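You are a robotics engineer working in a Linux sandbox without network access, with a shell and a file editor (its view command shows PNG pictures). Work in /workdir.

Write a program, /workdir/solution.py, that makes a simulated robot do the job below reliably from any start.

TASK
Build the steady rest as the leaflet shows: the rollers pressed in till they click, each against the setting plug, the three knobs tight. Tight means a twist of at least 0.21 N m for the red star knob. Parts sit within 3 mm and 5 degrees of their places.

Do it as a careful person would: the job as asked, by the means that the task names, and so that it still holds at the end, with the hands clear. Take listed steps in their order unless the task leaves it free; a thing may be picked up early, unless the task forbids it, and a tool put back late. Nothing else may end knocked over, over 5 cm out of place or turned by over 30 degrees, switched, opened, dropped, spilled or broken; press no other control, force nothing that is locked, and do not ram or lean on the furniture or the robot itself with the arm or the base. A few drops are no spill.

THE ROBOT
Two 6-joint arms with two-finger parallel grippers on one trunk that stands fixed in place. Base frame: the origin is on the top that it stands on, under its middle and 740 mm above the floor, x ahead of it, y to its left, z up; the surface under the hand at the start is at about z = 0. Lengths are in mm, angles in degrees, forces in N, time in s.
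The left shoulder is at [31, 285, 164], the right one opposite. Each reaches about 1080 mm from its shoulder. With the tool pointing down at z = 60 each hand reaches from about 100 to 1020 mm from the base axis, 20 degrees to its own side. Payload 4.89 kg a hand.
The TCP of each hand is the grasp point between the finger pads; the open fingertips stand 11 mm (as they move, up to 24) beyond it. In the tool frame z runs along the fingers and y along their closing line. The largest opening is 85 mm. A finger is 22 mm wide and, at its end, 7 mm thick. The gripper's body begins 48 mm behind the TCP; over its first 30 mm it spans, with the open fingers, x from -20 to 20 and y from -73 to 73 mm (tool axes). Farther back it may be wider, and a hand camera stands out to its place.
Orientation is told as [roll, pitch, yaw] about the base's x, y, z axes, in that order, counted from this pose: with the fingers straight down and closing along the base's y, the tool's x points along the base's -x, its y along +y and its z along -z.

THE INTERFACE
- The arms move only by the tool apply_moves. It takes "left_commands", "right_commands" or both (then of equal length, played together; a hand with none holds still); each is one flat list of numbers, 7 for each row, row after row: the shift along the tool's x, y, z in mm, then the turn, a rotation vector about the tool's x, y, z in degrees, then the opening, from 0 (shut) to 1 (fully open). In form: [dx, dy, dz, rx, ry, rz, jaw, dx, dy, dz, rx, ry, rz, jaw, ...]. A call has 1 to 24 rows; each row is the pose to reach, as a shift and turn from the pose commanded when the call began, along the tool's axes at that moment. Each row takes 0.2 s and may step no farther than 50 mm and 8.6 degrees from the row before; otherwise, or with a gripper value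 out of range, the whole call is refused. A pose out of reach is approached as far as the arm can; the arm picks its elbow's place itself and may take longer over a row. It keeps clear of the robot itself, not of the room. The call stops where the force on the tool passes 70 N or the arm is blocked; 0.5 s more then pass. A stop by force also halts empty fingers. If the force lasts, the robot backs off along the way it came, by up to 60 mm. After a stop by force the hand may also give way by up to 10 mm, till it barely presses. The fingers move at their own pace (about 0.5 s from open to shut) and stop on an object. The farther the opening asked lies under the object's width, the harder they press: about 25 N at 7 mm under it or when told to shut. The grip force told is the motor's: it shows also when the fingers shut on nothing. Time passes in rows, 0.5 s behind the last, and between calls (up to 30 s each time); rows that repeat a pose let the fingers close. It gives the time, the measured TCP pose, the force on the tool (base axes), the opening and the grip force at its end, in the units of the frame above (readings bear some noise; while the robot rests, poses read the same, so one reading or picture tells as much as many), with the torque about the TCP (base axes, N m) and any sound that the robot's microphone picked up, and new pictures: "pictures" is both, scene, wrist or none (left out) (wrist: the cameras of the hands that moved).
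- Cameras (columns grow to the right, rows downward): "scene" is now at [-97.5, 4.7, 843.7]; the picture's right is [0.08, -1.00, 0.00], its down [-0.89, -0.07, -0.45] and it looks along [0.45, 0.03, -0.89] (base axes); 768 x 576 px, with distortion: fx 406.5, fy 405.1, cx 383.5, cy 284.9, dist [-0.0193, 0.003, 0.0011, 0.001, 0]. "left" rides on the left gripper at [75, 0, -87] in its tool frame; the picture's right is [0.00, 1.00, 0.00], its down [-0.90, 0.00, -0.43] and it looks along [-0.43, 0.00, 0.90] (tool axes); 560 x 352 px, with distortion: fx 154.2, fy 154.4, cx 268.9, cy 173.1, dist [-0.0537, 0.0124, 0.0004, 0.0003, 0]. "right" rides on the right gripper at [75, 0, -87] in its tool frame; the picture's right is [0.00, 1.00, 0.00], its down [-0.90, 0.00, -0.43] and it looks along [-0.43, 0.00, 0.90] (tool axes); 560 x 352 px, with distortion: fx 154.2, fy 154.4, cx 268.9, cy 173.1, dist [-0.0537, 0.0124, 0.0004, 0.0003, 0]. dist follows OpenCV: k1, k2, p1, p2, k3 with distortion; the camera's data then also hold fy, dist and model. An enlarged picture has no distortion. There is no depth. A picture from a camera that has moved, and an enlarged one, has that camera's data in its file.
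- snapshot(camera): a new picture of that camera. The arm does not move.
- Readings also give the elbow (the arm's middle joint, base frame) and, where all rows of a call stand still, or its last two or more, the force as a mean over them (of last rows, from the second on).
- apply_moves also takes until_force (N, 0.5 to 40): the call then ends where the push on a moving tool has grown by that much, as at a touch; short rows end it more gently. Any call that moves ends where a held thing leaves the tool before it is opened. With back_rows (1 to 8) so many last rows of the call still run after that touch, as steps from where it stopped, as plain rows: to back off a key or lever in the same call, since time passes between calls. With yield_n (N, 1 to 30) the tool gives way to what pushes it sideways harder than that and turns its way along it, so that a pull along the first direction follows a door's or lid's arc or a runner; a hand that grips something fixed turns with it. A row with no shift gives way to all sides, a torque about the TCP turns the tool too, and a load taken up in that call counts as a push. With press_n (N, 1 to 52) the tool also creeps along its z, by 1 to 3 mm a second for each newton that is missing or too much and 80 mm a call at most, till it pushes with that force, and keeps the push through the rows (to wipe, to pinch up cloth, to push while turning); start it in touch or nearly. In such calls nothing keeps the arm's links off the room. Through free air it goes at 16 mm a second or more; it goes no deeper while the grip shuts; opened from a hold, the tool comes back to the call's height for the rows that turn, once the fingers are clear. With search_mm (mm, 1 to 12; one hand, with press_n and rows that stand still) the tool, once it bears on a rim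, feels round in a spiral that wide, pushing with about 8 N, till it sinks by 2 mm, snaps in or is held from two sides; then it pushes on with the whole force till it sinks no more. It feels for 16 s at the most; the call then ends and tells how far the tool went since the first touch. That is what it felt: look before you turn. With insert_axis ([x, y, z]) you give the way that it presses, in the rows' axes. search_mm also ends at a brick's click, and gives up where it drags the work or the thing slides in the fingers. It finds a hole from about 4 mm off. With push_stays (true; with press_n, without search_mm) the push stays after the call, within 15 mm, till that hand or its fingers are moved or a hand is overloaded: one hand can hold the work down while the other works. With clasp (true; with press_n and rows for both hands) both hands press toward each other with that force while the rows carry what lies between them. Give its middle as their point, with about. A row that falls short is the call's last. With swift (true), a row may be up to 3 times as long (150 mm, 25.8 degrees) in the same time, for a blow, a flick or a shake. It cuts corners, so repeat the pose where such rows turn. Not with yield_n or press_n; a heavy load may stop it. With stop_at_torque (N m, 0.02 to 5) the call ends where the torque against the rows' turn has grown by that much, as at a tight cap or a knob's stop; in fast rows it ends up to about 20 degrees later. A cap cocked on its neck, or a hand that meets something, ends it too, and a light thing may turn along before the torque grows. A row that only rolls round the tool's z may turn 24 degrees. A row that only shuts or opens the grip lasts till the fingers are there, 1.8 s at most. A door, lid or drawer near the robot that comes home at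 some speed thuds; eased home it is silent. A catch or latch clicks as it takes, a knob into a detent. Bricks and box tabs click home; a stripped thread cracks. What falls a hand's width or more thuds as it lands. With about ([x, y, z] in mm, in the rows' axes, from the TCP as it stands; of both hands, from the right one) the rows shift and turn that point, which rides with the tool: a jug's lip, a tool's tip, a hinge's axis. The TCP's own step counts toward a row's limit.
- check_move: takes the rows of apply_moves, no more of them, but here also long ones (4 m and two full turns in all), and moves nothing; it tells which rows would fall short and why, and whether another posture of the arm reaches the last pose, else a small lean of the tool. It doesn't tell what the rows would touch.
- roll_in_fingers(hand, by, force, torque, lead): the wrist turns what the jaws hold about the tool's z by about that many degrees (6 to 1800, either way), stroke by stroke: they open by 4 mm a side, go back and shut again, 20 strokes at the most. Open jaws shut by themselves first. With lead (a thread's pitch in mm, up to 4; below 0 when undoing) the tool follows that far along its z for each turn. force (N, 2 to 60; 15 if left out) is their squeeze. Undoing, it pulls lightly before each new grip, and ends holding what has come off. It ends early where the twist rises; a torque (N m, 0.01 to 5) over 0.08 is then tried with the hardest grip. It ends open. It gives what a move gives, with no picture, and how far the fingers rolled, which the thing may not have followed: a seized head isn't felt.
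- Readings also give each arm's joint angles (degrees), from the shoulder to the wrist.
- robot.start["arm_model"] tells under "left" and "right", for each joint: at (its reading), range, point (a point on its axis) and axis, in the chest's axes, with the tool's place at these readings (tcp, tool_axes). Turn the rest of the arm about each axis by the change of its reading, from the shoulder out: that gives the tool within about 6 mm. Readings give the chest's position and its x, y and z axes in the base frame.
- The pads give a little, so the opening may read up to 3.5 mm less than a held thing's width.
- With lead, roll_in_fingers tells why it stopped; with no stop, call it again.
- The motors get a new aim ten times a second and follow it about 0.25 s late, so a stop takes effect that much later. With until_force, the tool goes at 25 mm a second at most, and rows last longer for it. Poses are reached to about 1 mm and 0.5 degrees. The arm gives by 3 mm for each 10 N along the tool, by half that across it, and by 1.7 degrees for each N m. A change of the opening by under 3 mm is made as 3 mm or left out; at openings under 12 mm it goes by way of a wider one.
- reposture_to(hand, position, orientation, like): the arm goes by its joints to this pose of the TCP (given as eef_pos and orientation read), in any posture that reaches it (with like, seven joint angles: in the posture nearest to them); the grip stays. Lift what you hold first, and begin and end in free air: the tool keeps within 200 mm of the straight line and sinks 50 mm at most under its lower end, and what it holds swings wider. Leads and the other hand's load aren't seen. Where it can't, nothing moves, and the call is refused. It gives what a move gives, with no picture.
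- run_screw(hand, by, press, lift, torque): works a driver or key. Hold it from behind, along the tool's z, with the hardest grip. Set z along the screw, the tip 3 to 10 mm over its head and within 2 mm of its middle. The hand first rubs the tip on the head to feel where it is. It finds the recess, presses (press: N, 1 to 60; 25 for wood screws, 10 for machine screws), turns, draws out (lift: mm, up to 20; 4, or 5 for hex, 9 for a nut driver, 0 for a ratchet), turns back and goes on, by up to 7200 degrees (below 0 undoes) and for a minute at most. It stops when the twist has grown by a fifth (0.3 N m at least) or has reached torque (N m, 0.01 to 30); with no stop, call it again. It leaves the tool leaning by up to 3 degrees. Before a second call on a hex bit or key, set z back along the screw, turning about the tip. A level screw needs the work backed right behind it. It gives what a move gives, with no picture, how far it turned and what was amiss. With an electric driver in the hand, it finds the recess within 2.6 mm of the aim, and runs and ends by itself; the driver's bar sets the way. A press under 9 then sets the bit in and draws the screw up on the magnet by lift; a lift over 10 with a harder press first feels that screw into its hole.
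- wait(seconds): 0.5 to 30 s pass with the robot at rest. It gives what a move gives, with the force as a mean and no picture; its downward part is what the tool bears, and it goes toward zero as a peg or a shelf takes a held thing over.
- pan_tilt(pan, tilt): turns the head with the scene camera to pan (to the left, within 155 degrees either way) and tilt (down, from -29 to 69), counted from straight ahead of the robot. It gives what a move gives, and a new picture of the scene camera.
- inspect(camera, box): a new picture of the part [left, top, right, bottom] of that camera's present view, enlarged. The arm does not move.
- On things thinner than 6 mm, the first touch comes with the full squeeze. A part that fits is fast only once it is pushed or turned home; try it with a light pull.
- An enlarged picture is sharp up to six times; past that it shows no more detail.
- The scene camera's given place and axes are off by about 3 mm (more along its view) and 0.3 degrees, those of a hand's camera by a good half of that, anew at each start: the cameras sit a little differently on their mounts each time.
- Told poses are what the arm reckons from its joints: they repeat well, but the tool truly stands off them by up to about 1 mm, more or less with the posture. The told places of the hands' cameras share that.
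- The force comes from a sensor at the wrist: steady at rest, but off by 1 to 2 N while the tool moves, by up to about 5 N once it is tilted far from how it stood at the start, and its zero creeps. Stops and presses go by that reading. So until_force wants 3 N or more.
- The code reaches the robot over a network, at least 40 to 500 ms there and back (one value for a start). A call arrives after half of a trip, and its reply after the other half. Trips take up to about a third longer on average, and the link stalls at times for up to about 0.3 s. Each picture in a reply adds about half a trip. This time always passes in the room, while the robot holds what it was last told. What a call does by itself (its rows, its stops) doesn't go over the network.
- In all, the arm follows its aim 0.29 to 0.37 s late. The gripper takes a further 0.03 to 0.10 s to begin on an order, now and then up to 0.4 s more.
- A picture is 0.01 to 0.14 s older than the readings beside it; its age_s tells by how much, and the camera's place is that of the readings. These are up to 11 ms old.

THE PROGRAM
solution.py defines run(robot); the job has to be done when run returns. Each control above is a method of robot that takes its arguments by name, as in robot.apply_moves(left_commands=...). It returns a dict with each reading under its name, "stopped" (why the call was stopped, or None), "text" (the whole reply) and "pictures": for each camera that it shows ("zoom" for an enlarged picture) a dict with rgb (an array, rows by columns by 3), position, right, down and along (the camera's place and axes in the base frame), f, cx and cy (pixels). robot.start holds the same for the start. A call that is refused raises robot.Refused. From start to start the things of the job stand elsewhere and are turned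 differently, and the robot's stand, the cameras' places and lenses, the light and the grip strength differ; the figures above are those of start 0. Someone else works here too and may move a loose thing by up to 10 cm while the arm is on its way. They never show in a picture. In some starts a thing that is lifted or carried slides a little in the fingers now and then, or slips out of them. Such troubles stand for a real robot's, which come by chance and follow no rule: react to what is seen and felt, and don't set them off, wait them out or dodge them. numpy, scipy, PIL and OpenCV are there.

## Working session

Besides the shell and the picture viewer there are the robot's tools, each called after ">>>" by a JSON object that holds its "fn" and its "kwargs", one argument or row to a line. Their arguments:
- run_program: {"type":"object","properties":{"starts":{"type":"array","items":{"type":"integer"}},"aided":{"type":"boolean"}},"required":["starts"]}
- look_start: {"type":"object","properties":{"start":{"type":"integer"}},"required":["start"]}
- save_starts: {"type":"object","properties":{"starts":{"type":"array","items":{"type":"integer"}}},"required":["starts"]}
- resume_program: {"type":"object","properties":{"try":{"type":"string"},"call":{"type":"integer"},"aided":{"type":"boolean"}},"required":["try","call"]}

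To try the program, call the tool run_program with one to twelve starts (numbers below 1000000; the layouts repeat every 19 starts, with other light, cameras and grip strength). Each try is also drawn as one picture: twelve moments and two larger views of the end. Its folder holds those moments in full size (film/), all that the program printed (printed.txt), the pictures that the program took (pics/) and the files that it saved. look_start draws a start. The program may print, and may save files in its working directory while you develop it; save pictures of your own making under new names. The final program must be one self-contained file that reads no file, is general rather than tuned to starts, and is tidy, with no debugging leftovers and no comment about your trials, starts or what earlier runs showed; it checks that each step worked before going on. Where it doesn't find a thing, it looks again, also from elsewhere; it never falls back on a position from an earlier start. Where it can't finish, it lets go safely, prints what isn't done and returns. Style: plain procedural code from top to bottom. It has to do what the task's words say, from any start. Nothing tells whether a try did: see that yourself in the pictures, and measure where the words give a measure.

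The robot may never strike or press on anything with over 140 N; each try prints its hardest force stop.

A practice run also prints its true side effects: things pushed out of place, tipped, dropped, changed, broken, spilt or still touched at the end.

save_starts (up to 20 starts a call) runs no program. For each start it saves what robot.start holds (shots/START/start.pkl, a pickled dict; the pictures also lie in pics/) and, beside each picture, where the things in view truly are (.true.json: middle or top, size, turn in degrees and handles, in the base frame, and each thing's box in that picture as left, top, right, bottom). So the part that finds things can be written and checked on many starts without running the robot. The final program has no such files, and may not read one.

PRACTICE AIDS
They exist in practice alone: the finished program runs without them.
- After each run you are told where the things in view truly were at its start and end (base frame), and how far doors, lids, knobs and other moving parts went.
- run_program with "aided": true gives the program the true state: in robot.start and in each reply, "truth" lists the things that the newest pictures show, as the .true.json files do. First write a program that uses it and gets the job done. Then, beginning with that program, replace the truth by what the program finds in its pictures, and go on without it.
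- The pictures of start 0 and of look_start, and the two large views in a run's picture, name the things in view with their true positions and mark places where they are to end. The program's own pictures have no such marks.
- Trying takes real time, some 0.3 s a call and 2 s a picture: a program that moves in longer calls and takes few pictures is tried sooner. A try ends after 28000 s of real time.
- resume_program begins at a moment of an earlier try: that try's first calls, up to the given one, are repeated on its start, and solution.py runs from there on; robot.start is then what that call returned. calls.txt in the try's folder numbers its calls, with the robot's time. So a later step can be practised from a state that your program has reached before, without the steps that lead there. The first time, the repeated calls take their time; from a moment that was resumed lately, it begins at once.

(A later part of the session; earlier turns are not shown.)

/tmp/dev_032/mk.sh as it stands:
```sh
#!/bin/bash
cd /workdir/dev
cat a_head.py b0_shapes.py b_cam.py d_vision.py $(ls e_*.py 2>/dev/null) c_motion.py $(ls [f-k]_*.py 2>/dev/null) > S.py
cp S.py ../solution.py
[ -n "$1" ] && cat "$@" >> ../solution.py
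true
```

```bash
cd /workdir/dev && ./mk.sh && grep -v '# DBG' S.py > ../solution.py && python lint.py ../solution.py; wc -l ../solution.py; grep -n -E "open\(|pickle|DBG|log\(|rec\(|imwrite|np\.save|np\.load|truth" ../solution.py; python -c "import ast;ast.parse(open('/workdir/solution.py').read())"; ls /workdir
```

```text
unused top: []
long: []
1614 ../solution.py
388:    red, green, blue = np.moveaxis(np.log(view + 8), -1, 0)
445:        change = np.log(smoothed(new, 1.0) + 8) - np.log(smoothed(old, 1.0) + 8)
487:            shade = np.log(sample(picture["rgb"].astype(np.float32), pixels).mean((0, 2)) + 8)
497:    return np.diff(np.log(np.mean(shades, axis=0) + 8))[0]
dev
log.sh
mont.py
pics
runs
shots
solution.py
start0
view
```

```bash
cd /workdir && sed -n 1,520p solution.py
```

```text
"""Builds the steady rest: the setting plug, three slotted arms, three rollers, three knobs.

Lengths are in mm, angles in degrees. One hand works at a time; the other is swung back.
A hand's pose is [x, y, z, yaw, pitch]: pitch leans the hand about the fingers' closing line,
the camera's side going up when it is positive. A thing is a dict of its kind, its middle
("at") and its axes, with z up as it sits in the finished rest.
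"""
from itertools import product

import cv2
import numpy as np
from scipy.spatial.transform import Rotation

DOWN = np.diag([-1.0, 1.0, -1.0])
UP = np.array([0.0, 0.0, 1.0])
SIDE = {"left": 1, "right": -1}
OTHER = {"left": "right", "right": "left"}
WRIST_LENGTH = 240.0   # from the TCP back to the wrist's middle joint
FINGER_LENGTH = 23.0   # how far the fingertips stand beyond the TCP when they hold a part
LEAN = 55.0            # the pitch at which a part is taken that has to be stood up
BASE_ROOM = 260.0      # an upper arm passes low over the bench, up to this far from its base
WORK_RADIUS = 590.0    # things farther from the frame belong to other jobs
BENCH_DEPTH = 400.0    # the hands go no farther behind the frame, for the wall at the back of the bench
TIGHT = 0.3            # N m, with a margin over the 0.21 that a knob needs
ATTEMPTS = 7           # for each step


class Setback(Exception):
    """A step didn't work out; it is tried again after a fresh look round."""


def require(condition, trouble):
    if not condition:
        raise Setback(trouble)


def turn(axes, angles):
    return Rotation.from_euler(axes, angles, degrees=True).as_matrix()


def heading(angle):
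    return turn("z", angle)[:, 0]


def bearing(vector):
    return np.degrees(np.arctan2(vector[1], vector[0]))


def wrap(angle, period=360):
    return (angle + period / 2) % period - period / 2


def apart(a, b):
    """The distance between two points as seen from above."""
    return np.hypot(a[0] - b[0], a[1] - b[1])


# ---------------------------------------------------------------- the things' shapes

STATIONS = (60, 180, 300)   # directions of the studs, from the frame's foot block
STUD_RADIUS = 80.0
RING_TOP = 32.0
SOCKET_FLOOR = 18.0
RACK_FLOOR = 4.0
HOLE = np.array([-35.8, 0.0, 7.0])   # the mouth of an arm's hole, in the arm's axes
ROLLER_RADIUS = 26.0   # from the plug's axis to that of a roller which touches it
TOUCHING = 0.25        # the widest gap that a picture can't tell from a touch
SIZE = {"plug": (30, 30, 52), "arm": (88, 22, 14), "roller": (22, 22, 24), "knob": (30, 30, 24),
        "frame": (240, 230, 64), "rack": (40, 146, 15), "leaflet": (0, 420, 0)}
COLOUR = {"plug": "steel", "arm": "steel", "rack": "steel", "roller": "bronze", "knob": "red"}
PITCH = 1.25           # of the studs' thread
PARTS = ("plug", "arm", "roller", "knob")
GRIP_POINT = {"plug": (0, 0, 0), "arm": (-18, 0, 0), "roller": (0, 0, 6), "knob": (0, 0, 5)}
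BULK = {"plug": (0, 0, 0), "arm": (0, 0, 0), "roller": (0, 0, 6), "knob": (0, 0, 4)}   # the middle of a part's body
OVERHANG = {"roller": (0, 11), "knob": (-3, 14)}   # level and radius of the face that hides a pin or hub from above
SCALE_SHOWS = 0.08
GRIP_DEPTH = {"plug": -4, "arm": 5, "roller": 1, "knob": 6}   # of the fingertips under an upright part's grip point


def ring(radius, z, count, x=0.0, y=0.0):
    """Edge points: each row holds a point and the edge's direction there."""
    angle = np.linspace(0, 2 * np.pi, count, endpoint=False)
    points = np.c_[x + radius * np.cos(angle), y + radius * np.sin(angle), np.full(count, z)]
    along = np.roll(points, -1, 0) - np.roll(points, 1, 0)
    return np.c_[points, along / np.linalg.norm(along, axis=1)[:, None]]


def line(start, end, count):
    along = np.subtract(end, start)
    points = start + np.outer((np.arange(count) + 0.5) / count, along)
    return np.c_[points, np.tile(along / np.linalg.norm(along), (count, 1))]


def oblong(back, front, half, z, lengthwise, crosswise):
    return np.vstack([line((back, y, z), (front, y, z), lengthwise) for y in (-half, half)]
                     + [line((x, -half, z), (x, half, z), crosswise) for x in (back, front)])


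def placed(edges, axes, at=0.0):
    return np.c_[edges[:, :3] @ axes.T + at, edges[:, 3:] @ axes.T]


def star(radius, z):
    return ring(radius * (1 + 0.12 * np.cos(np.arange(70) * np.pi / 7)), z, 70)


def near_side(edges, sight):
    """The part of a ring that faces the camera."""
    return edges[edges[:, 4] * sight[0] - edges[:, 3] * sight[1] > 0.15]


def outline(thing, eye):
    """The edges of an upright thing that show from a camera's place, in the thing's own axes."""
    kind, sight = thing["kind"], (eye - thing["at"]) @ thing["axes"]
    sight = sight / np.linalg.norm(sight)
    if kind == "plug":
        edges = [ring(13.5, 26, 60), ring(15, 24.5, 60)]
    elif kind == "arm":
        edges = [oblong(-44, 44, 11, 7, 30, 10), oblong(4.2, 23.7, 4.46, 7, 10, 5), ring(4.3, 7, 24, x=HOLE[0])]
    elif kind == "roller":
        edges = [ring(10.2, 12, 48), ring(11, 11.2, 32), ring(5, 12.3, 32), near_side(ring(11, 0.8, 32), sight)]
    elif kind == "knob":
        edges = [star(13.85, 12), star(15.17, 10.4), near_side(star(15.17, -2.6), sight)]
    elif kind == "rack":
        edges = [placed(oblong(-73, 73, 19.5, 7.5, 40, 10), turn("z", 90))]
        edges += [ring(4.4, 7.5, 12, y=y) for y in (-49, 0, 49)]
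    elif kind == "leaflet":
        edges = [line((0, -210, 0), (0, 210, 0), 80)] + [line((0, y, 0), (50, y, 100), 20) for y in (-210, 210)]
    else:
        station = [ring(2.95, 21.1, 16, x=STUD_RADIUS)]
        station += [line((62, y, 6.7), (100, y, 6.7), 15) for y in (-17.8, -12.4, 12.4, 17.8)]
        edges = [ring(59.9, 0, 90), ring(102.4, 0, 150)[15:136], ring(43.2, 0, 60), ring(16.3, 0, 30)]
        edges += [placed(np.vstack(station), turn("z", angle)) for angle in STATIONS]
    return np.vstack(edges)


def prism(contour, low, high, sharp=False):
    """The edge points of a prism along z. Each row also holds the normals of the two faces that
    meet there, and whether the edge is sharp: a smooth one shows only where it bounds the view."""
    out, ones = np.cross(contour[:, 3:], UP), np.ones((len(contour), 1))
    rows = [np.c_[placed(contour, np.eye(3), z * UP), out, ones * side * UP, ones]
            for z, side in ((low, -1), (high, 1))]
    before, between = np.roll(out, 1, 0), (contour[:, :3] + np.roll(contour[:, :3], 1, 0)) / 2
    if sharp:
        between = out * (out * contour[:, :3]).sum(1)[:, None]
        between = between + np.roll(between, 1, 0)
    for z in np.linspace(low, high, int((high - low) / 5) + 3)[1:-1]:
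        rows.append(np.c_[between + z * UP, ones * UP, out, before, ones * sharp][(out * before).sum(1) < 0.999])
    return np.vstack(rows)


def on_face(edges):
    """Edges drawn on a part's top or bottom face, in the rows of prism."""
    normals = np.sign(edges[:, 2:3]) * UP
    return np.c_[edges, normals, normals, np.ones(len(edges))]


def solid(kind):
    """All the edges of a part, for any view of it."""
    if kind == "plug":
        return prism(ring(15, 0, 24), -25, 25)
    if kind == "roller":
        return np.vstack([prism(ring(11, 0, 20), 0.4, 11.6), prism(ring(4, 0, 8), -11.6, -2), on_face(ring(5, 12, 10))])
    if kind == "knob":
        return np.vstack([prism(star(15.17, 0)[::2], -2.6, 11.2), prism(ring(8, 0, 14), -11.7, -3.1),
                          on_face(ring(3.6, -12, 8))])
    half = np.vstack([line((-44, -11, 0), (44, -11, 0), 15), line((44, -11, 0), (44, 11, 0), 4)])
    holes = [edges for z in (-7, 7) for edges in (oblong(4.2, 23.7, 4.46, z, 4, 2), ring(4.3, z, 8, x=HOLE[0]))]
    return np.vstack([prism(np.vstack([half, -half]), -7, 7, sharp=True), on_face(np.vstack(holes))])


def resting(kind, at, yaw=0.0):
    """A thing that stands upright on the bench."""
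    return {"kind": kind, "at": np.array([at[0], at[1], SIZE[kind][2] / 2]), "axes": turn("z", yaw)}


def spun(part):
    """The part in all the ways, in steps, that it may be turned about its axis."""
    yaws = {"arm": range(0, 360, 4), "knob": range(-36, 36, 6)}.get(part["kind"], [0])
    return [dict(part, axes=part["axes"] @ turn("z", yaw)) for yaw in yaws]


def tilt(thing):
    slope = np.degrees(np.arccos(np.clip(thing["axes"][2, 2], -1, 1)))
    return min(slope, 180 - slope) if thing["kind"] == "plug" else slope


def extent(part, direction):
    """How wide a part is in a direction."""
    local, size = np.abs(direction @ part["axes"]), SIZE[part["kind"]]
    return local @ size if part["kind"] == "arm" else np.hypot(*local[:2]) * size[0] + local[2] * size[2]


def lies_low(part):
    """Whether a part rests on the bench or in the rack, and not on something higher."""
    return part["at"][2] < extent(part, UP) / 2 + 7


def point_of(thing, local):
    return thing["at"] + thing["axes"] @ local


def shifted(thing, change, axes):
    rotation = Rotation.from_rotvec(axes @ change[3:6], degrees=True).as_matrix()
    return dict(thing, at=thing["at"] + axes @ change[:3], axes=rotation @ thing["axes"])


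# ---------------------------------------------------------------- cameras

def view_axes(picture):
    return np.array([picture["right"], picture["down"], picture["along"]], float)


def project(picture, points):
    local = (np.atleast_2d(points) - picture["position"]) @ view_axes(picture).T
    depth = np.maximum(local[:, 2], 1.0)
    x, y = local[:, 0] / depth, local[:, 1] / depth
    if picture.get("dist") is not None:
        k1, k2, p1, p2, k3 = picture["dist"]
        r2 = np.minimum(x * x + y * y, 6.0)
        radial = 1 + r2 * (k1 + r2 * (k2 + r2 * k3))
        x, y = (x * radial + 2 * p1 * x * y + p2 * (r2 + 2 * x * x),
                y * radial + p1 * (r2 + 2 * y * y) + 2 * p2 * x * y)
    return np.c_[picture["cx"] + picture["f"] * x, picture["cy"] + picture.get("fy", picture["f"]) * y]


def enlarge(robot, camera, view, points):
    """An enlarged picture that holds these points, as far as the camera's view does."""
    height, width = view["rgb"].shape[:2]
    pixels = project(view, points)
    low, high = pixels.min(0), pixels.max(0)
    scale = np.clip(max((high - low) / [width, height]), 1 / 6, 0.9)
    half = scale * np.array([width, height]) / 2
    middle = np.clip((low + high) / 2, half, [width, height] - half)
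    box = [int(value) for value in (*(middle - half), *(middle + half))]
    return robot.inspect(camera=camera, box=box)["pictures"]["zoom"]


def square(centre, half, z):
    return np.array([[centre[0] + a * half, centre[1] + b * half, z] for a in (-1, 1) for b in (-1, 1)])


def remount(picture, hand, mount):
    """The picture with its camera shifted and turned on the hand by the mount's errors."""
    axes = view_axes(picture)
    tool = axes.T @ hand["eye_axes"]
    axes = axes @ Rotation.from_rotvec(tool @ mount[3:], degrees=True).as_matrix().T
    return dict(picture, position=picture["position"] + tool @ mount[:3],
                right=axes[0], down=axes[1], along=axes[2])


def hand_picture(hand, centre, radius):
    """An enlarged picture of a ball of that radius, from the hand's camera."""
    axes = hand["eye_axes"] @ hand["axes"].T
    view = dict(hand["lens"], position=hand["at"] + hand["axes"] @ hand["eye"],
                right=axes[0], down=axes[1], along=axes[2])
    corners = centre + radius * np.vstack([axes[:2], -axes[:2]])
    return remount(enlarge(hand["robot"], hand["name"], view, corners), hand, hand["mount"])


# ---------------------------------------------------------------- finding things in pictures

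def smoothed(picture, blur):
    return cv2.GaussianBlur(picture["rgb"].astype(np.float32), (0, 0), blur)


def top_view(pictures, corner, shape, cell):
    """A level patch, as one camera's pictures show it: rows run along x, columns along y."""
    points = corner + cell * np.c_[np.indices(shape).reshape(2, -1).T, np.zeros(shape[0] * shape[1])]
    view = np.zeros((*shape, 3), np.float32)
    for picture in pictures:
        pixels = project(picture, points).reshape(*shape, 2).astype(np.float32)
        footprint = cell * picture["f"] / np.linalg.norm(points.mean(0) - picture["position"])
        image = smoothed(picture, max(0.5, 0.4 * footprint))
        inside = ((pixels > 0) & (pixels < np.array(image.shape[1::-1]) - 1)).all(2)
        view[inside] = cv2.remap(image, pixels[..., 0], pixels[..., 1], cv2.INTER_LINEAR)[inside]
    return view


def edge_field(view, faint=0.12):
    """Each edge's direction as a doubled angle, its length near 1 for any clear edge."""
    gx, gy = np.gradient(np.sqrt(view + 10), axis=(0, 1))
    field = np.dstack([(gx * gx - gy * gy).sum(2), 2 * (gx * gy).sum(2)])
    field /= (gx * gx + gy * gy).sum(2)[..., None] + faint
    return cv2.GaussianBlur(field.astype(np.float32), (0, 0), 0.8)


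def match(pictures, guesses, reach, cell, count=1):
    """Slides the guesses over a view from above, up to reach in x and y. The best places, best first."""
    eye = pictures[0]["position"]
    shown = [placed(outline(guess, eye), guess["axes"], guess["at"]) for guess in guesses]
    centre = np.array([*guesses[0]["at"][:2], np.median(shown[0][:, 2])])
    flat = []
    for edges in shown:
        ends = np.array([edges[:, :3], edges[:, :3] + 0.1 * edges[:, 3:]]) - eye
        flat.append((eye - centre + ends * (centre[2] - eye[2]) / ends[..., 2:])[..., :2] / cell)
    margin = int(max(np.abs(ends).max() for ends in flat)) + 2
    half = (np.ones(2) * reach / cell).astype(int)
    corner = centre - cell * np.array([*(half + margin), 0])
    field = edge_field(top_view(pictures, corner, 2 * (half + margin) + 1, cell))
    best, which = np.full(2 * half + 1, -1.0), np.zeros(2 * half + 1, int)
    for index, (points, ahead) in enumerate(flat):
        angle = 2 * np.arctan2(*(ahead - points).T[::-1])
        kernel = np.zeros((2 * margin + 1, 2 * margin + 1, 2), np.float32)
        np.add.at(kernel, tuple(np.round(points + margin).astype(int).T), -np.c_[np.cos(angle), np.sin(angle)])
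        score = cv2.matchTemplate(field, kernel / len(points), cv2.TM_CCORR)
        which[score > best] = index
        best = np.maximum(best, score)
    found = []
    for _ in range(count):
        peak = np.unravel_index(best.argmax(), best.shape)
        guess = guesses[which[peak]]
        scale = (np.median(shown[which[peak]][:, 2]) - eye[2]) / (centre[2] - eye[2])
        found.append(dict(guess, at=guess["at"] + scale * cell * np.array([*(peak - half), 0]), score=best[peak]))
        cv2.circle(best, (int(peak[1]), int(peak[0])), int(30 / cell), -1, -1)
    return found


def nearest_edges(image, pixels, along, span):
    """How far across each point the likeliest edge lies, and how clear it is, from 0 to 1."""
    across = np.c_[-along[:, 1], along[:, 0]]
    steps = np.arange(-span - 1, span + 1.01, 0.5)
    profile = 0
    for offset in (-2, 0, 2):
        grid = ((pixels + offset * along)[:, None] + steps[:, None] * across[:, None]).astype(np.float32)
        profile += cv2.remap(image, grid[..., 0], grid[..., 1], cv2.INTER_LINEAR) / 3
    slope = np.linalg.norm(profile[:, 2:] - profile[:, :-2], axis=2)
    before, middle, after, steps = slope[:, :-2], slope[:, 1:-1], slope[:, 2:], steps[2:-2]
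    appeal = ((middle >= before) & (middle > after)) * np.sqrt(middle) * np.exp(-(steps / span) ** 2 * 1.4)
    pick = np.arange(len(pixels)), appeal.argmax(1)
    bend = np.minimum(before[pick] - 2 * middle[pick] + after[pick], -1e-6)
    offset = steps[pick[1]] + np.clip(0.25 * (before[pick] - after[pick]) / bend, -0.5, 0.5)
    inside = ((pixels > span + 3) & (pixels < np.array(image.shape[1::-1]) - span - 4)).all(1)
    return np.c_[across, offset, inside * (appeal[pick] > 0) * middle[pick] ** 2 / (middle[pick] ** 2 + 20)]


def fit_edges(pictures, model, spread, spans):
    """Fits the values for which model(values), a camera and its edges for each picture, lies on the
    pictures' edges. The values start at 0, give or take spread. Also tells what share of the edges is there."""
    images = [smoothed(picture, 0.7) for picture in pictures]
    values = np.zeros(len(spread))
    free = np.diag(spread)[np.array(spread) > 0]
    for span in spans:
        weights = np.linalg.lstsq(free.T, values, rcond=None)[0]
        pixels, found = [], []
        for image, (camera, edges) in zip(images, model(values)):
            pixels.append(project(camera, edges[:, :3]))
            along = project(camera, edges[:, :3] + 0.1 * edges[:, 3:]) - pixels[-1]
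            found.append(nearest_edges(image, pixels[-1], along / np.linalg.norm(along, axis=1)[:, None], span))
        across, offset, clear = np.split(np.vstack(found), [2, 3], axis=1)
        offset, clear = offset.ravel(), clear.ravel()
        nudged = [np.vstack([project(camera, edges[:, :3]) for camera, edges in model(values + 0.01 * way)])
                  for way in free]
        slopes = ((np.array(nudged) - np.vstack(pixels)) * across).sum(2).T / 0.01
        step = np.zeros(len(free))
        for share in (0.6, 0.6, 0.25, 0.25, 0.25, 0.25, 0.25):
            scale = max(0.4, share * span)
            trust = clear / (1 + ((offset - slopes @ step) / scale) ** 2) ** 2 / (2 * scale) ** 2
            step = np.linalg.solve(slopes.T @ (slopes * trust[:, None]) + np.eye(len(free)),
                                   slopes.T @ (trust * offset) - weights)
        values = values + step @ free
    return values, np.mean(clear * (np.abs(offset - slopes @ step) < 1))


def steadied(pictures, values):
    """The pictures with their cameras shifted across the view, by two values each."""
    return [dict(picture, position=picture["position"] + shift @ view_axes(picture)[:2])
            for picture, shift in zip(pictures, values.reshape(-1, 2))]


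def refine(pictures, thing, spread, axes=np.eye(3), spans=(10, 6, 4, 3, 2, 2)):
    """The thing as it fits the pictures best; spread tells how far it may shift along and turn about the axes.
    Views from different places are allowed to disagree by the noise in the arm's readings."""
    outlines = [outline(thing, picture["position"]) for picture in pictures]
    noise = 0.4 if any(apart(picture["position"], pictures[0]["position"]) > 5 for picture in pictures) else 0.0

    def model(values):
        moved = shifted(thing, values, axes)
        return [(picture, placed(edges, moved["axes"], moved["at"]))
                for picture, edges in zip(steadied(pictures, values[6:]), outlines)]

    values, support = fit_edges(pictures, model, spread + [noise] * 2 * len(pictures), spans)
    return dict(shifted(thing, values, axes), support=support)


def colour_masks(view):
    """Where a view has the colour of the bench's mat, and the colours of the parts."""
    red, green, blue = np.moveaxis(np.log(view + 8), -1, 0)
    return {"mat": (2 * green - red - blue > 0.14) & (green > red) & (green > blue - 0.05),
            "red": (red - green > 0.55) & (red - blue > 0.55),
            "bronze": (green - blue > 0.33) & (red - green > -0.03) & (red - green < 0.5),
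            "steel": (np.ptp([red, green, blue], axis=0) < 0.2) & (2 * green - red - blue < 0.14) & (green > 4.1)}


def colour_share(pictures, name, at, inner, outer):
    """How much of a level ring round a point has that colour."""
    cell = outer / 20
    view = top_view(pictures, at - [outer, outer, 0], (41, 41), cell)
    radius = cell * np.hypot(*(np.indices((41, 41)) - 20))
    return colour_masks(view)[name][(radius >= inner) & (radius <= outer)].mean()


def patches(pictures, centre, reach, pick):
    """The areas and places of the patches that pick marks in a view from above."""
    half = (np.ones(2) * reach).astype(int)
    corner = np.array([*(centre[:2] - half), 20.0])
    mask = pick(top_view(pictures, corner, 2 * half + 1, 1.0)).astype(np.uint8)
    _, _, stats, middles = cv2.connectedComponentsWithStats(cv2.morphologyEx(mask, cv2.MORPH_CLOSE, np.ones((5, 5))))
    return list(zip(stats[1:, 4], corner[:2] + middles[1:, ::-1]))


def spot(pictures, kind, centre, reach):
    """Rough places of the parts of a kind that lie on the mat."""
    if kind == "arm":
        found = match(pictures, spun(resting(kind, centre)), reach, 1.2, 5)
        return [part for part in found if part["score"] > 0.52]
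    if kind == "plug":
        found = [part for part in match(pictures, spun(resting(kind, centre)), reach, 1.2, 20)
                 if part["score"] > 0.5 and colour_share(pictures, "steel", part["at"] + 26 * UP, 0, 11) > 0.7]
    else:
        spots = patches(pictures, centre, reach, lambda view: colour_masks(view)[COLOUR[kind]])
        found = [resting(kind, place) for area, place in spots if 0.2 < area / SIZE[kind][0] ** 2 < 2.5]
    return [part for part in found if colour_share(pictures, "mat", part["at"] + 10 * UP, 20, 36) > 0.2]


def sample(image, pixels):
    return cv2.remap(image, pixels.astype(np.float32), None, cv2.INTER_LINEAR)


def unexplained(picture, known):
    """A mask of the picture that leaves out the known things."""
    free = np.ones(picture["rgb"].shape[:2], np.float32)
    for thing in known:
        edges = solid(thing["kind"]) if thing["kind"] in PARTS else outline(thing, picture["position"])
        points = placed(edges[:, :6], thing["axes"], thing["at"])[:, :3]
        if ((points - picture["position"]) @ picture["along"]).min() > 20:
            cv2.fillConvexPoly(free, cv2.convexHull(project(picture, points).astype(np.int32)), 0)
    return cv2.erode(free, np.ones((5, 5)))


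def changed_spots(before, now, known, centre, reach):
    """Places where the same views now show something new that isn't a known thing, the largest first."""
    marked = []
    for old, new in zip(before, now):
        change = np.log(smoothed(new, 1.0) + 8) - np.log(smoothed(old, 1.0) + 8)
        change = np.abs(change - np.median(change, axis=(0, 1))).max(2) > 0.15
        change = change * ~colour_masks(smoothed(new, 1.0))["mat"] * unexplained(new, known)
        marked.append(dict(new, rgb=np.dstack([change] * 3)))
    spots = patches(marked, centre, reach, lambda view: view[..., 0] > 0.5)
    return [place for area, place in sorted(spots, key=lambda patch: -patch[0]) if area > 70]


def likeness(picture, mask, field, kind, at, axes, margin):
    """For many poses of a part at once: how well an enlarged picture's edges, and its colour inside
    and outside the part's bounds, agree with them."""
    edges = solid(kind).astype(np.float32)
    points, normals = edges[:, :3], edges[:, 6:9] + edges[:, 9:12]
    spin = (view_axes(picture) @ axes).transpose(0, 2, 1).astype(np.float32)
    place = ((at - picture["position"]) @ view_axes(picture).T).astype(np.float32)[:, None]
    sight = -(spin @ place.transpose(0, 2, 1))[..., 0]
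    first, second = sight @ edges[:, 6:9].T > 0, sight @ edges[:, 9:12].T > 0
    shown = (first != second) | (first & (edges[:, 12] > 0))
    if kind in OVERHANG:
        level, radius = OVERHANG[kind]
        rise = (level - points[:, 2]) / np.maximum(sight[:, 2:], 1e-3)
        shown &= (rise <= 0) | (np.hypot(*(points[:, i] + rise * sight[:, i:i + 1] for i in (0, 1))) > radius)
    outward = np.float32(margin) * normals / np.linalg.norm(normals, axis=1)[:, None]
    local = [(points + shift) @ spin + place for shift in (0, edges[:, 3:6], -outward, outward)]
    pixels, ahead, inside, outside = (spots[..., :2] * (np.float32(picture["f"]) / spots[..., 2:])
                                      + np.float32([picture["cx"], picture["cy"]]) for spots in local)
    u, v = np.moveaxis(ahead - pixels, -1, 0)
    length, found = np.hypot(u, v) + 1e-6, sample(field, pixels)
    sharpness = (found[..., 0] * (u * u - v * v) - found[..., 1] * 2 * u * v) / length
    bounds = length * shown * (first != second) * ((points[:, 2] > 0) | (kind != "roller"))
    contrast = sample(mask, inside) - 0.5 * sample(mask, outside)
    return (0.65 * (sharpness * shown).sum(1) / (length * shown).sum(1)
            + 0.35 * (contrast * bounds).sum(1) / bounds.sum(1))


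def scale_marks(pictures, arm):
    """How clearly the pictures show the scale on the arm's top face."""
    grid = np.mgrid[-24:0:0.3, -8.5:-5.4, 7:8][..., 0].T
    ripples = [0.0]
    for picture in pictures:
        if (picture["position"] - arm["at"]) @ arm["axes"][:, 2] > 30:
            pixels = project(picture, grid.reshape(-1, 3) @ arm["axes"].T + arm["at"]).reshape(*grid.shape[:2], 2)
            shade = np.log(sample(picture["rgb"].astype(np.float32), pixels).mean((0, 2)) + 8)
            ripples.append(np.abs(np.fft.rfft(np.diff(shade))[9:12]).max() / len(shade) * 5)
    return max(ripples)


def hub_hole(pictures, knob):
    """How clearly the pictures show the dark hole in the knob's hub."""
    circles = placed(np.vstack([ring(1.8, -11, 16), ring(6, -12, 16)]), knob["axes"], knob["at"])[:, :3]
    shades = [sample(smoothed(picture, 1.0)[..., 0], project(picture, circles).reshape(2, -1, 2)).mean(1)
              for picture in pictures]
    return np.diff(np.log(np.mean(shades, axis=0) + 8))[0]


def right_way_up(pictures, part):
    """A part's edges look much the same when it is turned over: its marks tell which way it lies."""
    kind = part["kind"]
    over = dict(part, at=point_of(part, 2 * np.array(BULK[kind])), axes=part["axes"] @ turn("x", 180))
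    down, up = sorted([part, over], key=lambda way: way["axes"][2, 2])
    if kind == "arm":
        return up if scale_marks(pictures, up) > scale_marks(pictures, down) + SCALE_SHOWS * up["axes"][2, 2] else down
    if kind == "knob" and tilt(up) < 35:
        return down if hub_hole(pictures, down) > 0.5 else up
    return up if kind == "plug" else part


def ground(fixed, points):
    """The height under each point that a loose part can't be below: the bench, the frame or the leaflet."""
    x, y = np.moveaxis((points - fixed["frame"]["at"]) @ fixed["frame"]["axes"][:, :2], -1, 0)
    radius = np.hypot(x, y)
    level = np.where((np.abs(x - 10) < 116) & (np.abs(y) < 111), 10.0, 0.0)
    level[(np.abs(radius - 81) < 18) | (np.abs(radius - 30) < 10)] = RING_TOP
    if "leaflet" in fixed:
        x, y = np.moveaxis((points - fixed["leaflet"]["at"]) @ fixed["leaflet"]["axes"][:, :2], -1, 0)
        level[(x > 8) & (np.abs(y) < 205)] = 200.0
```

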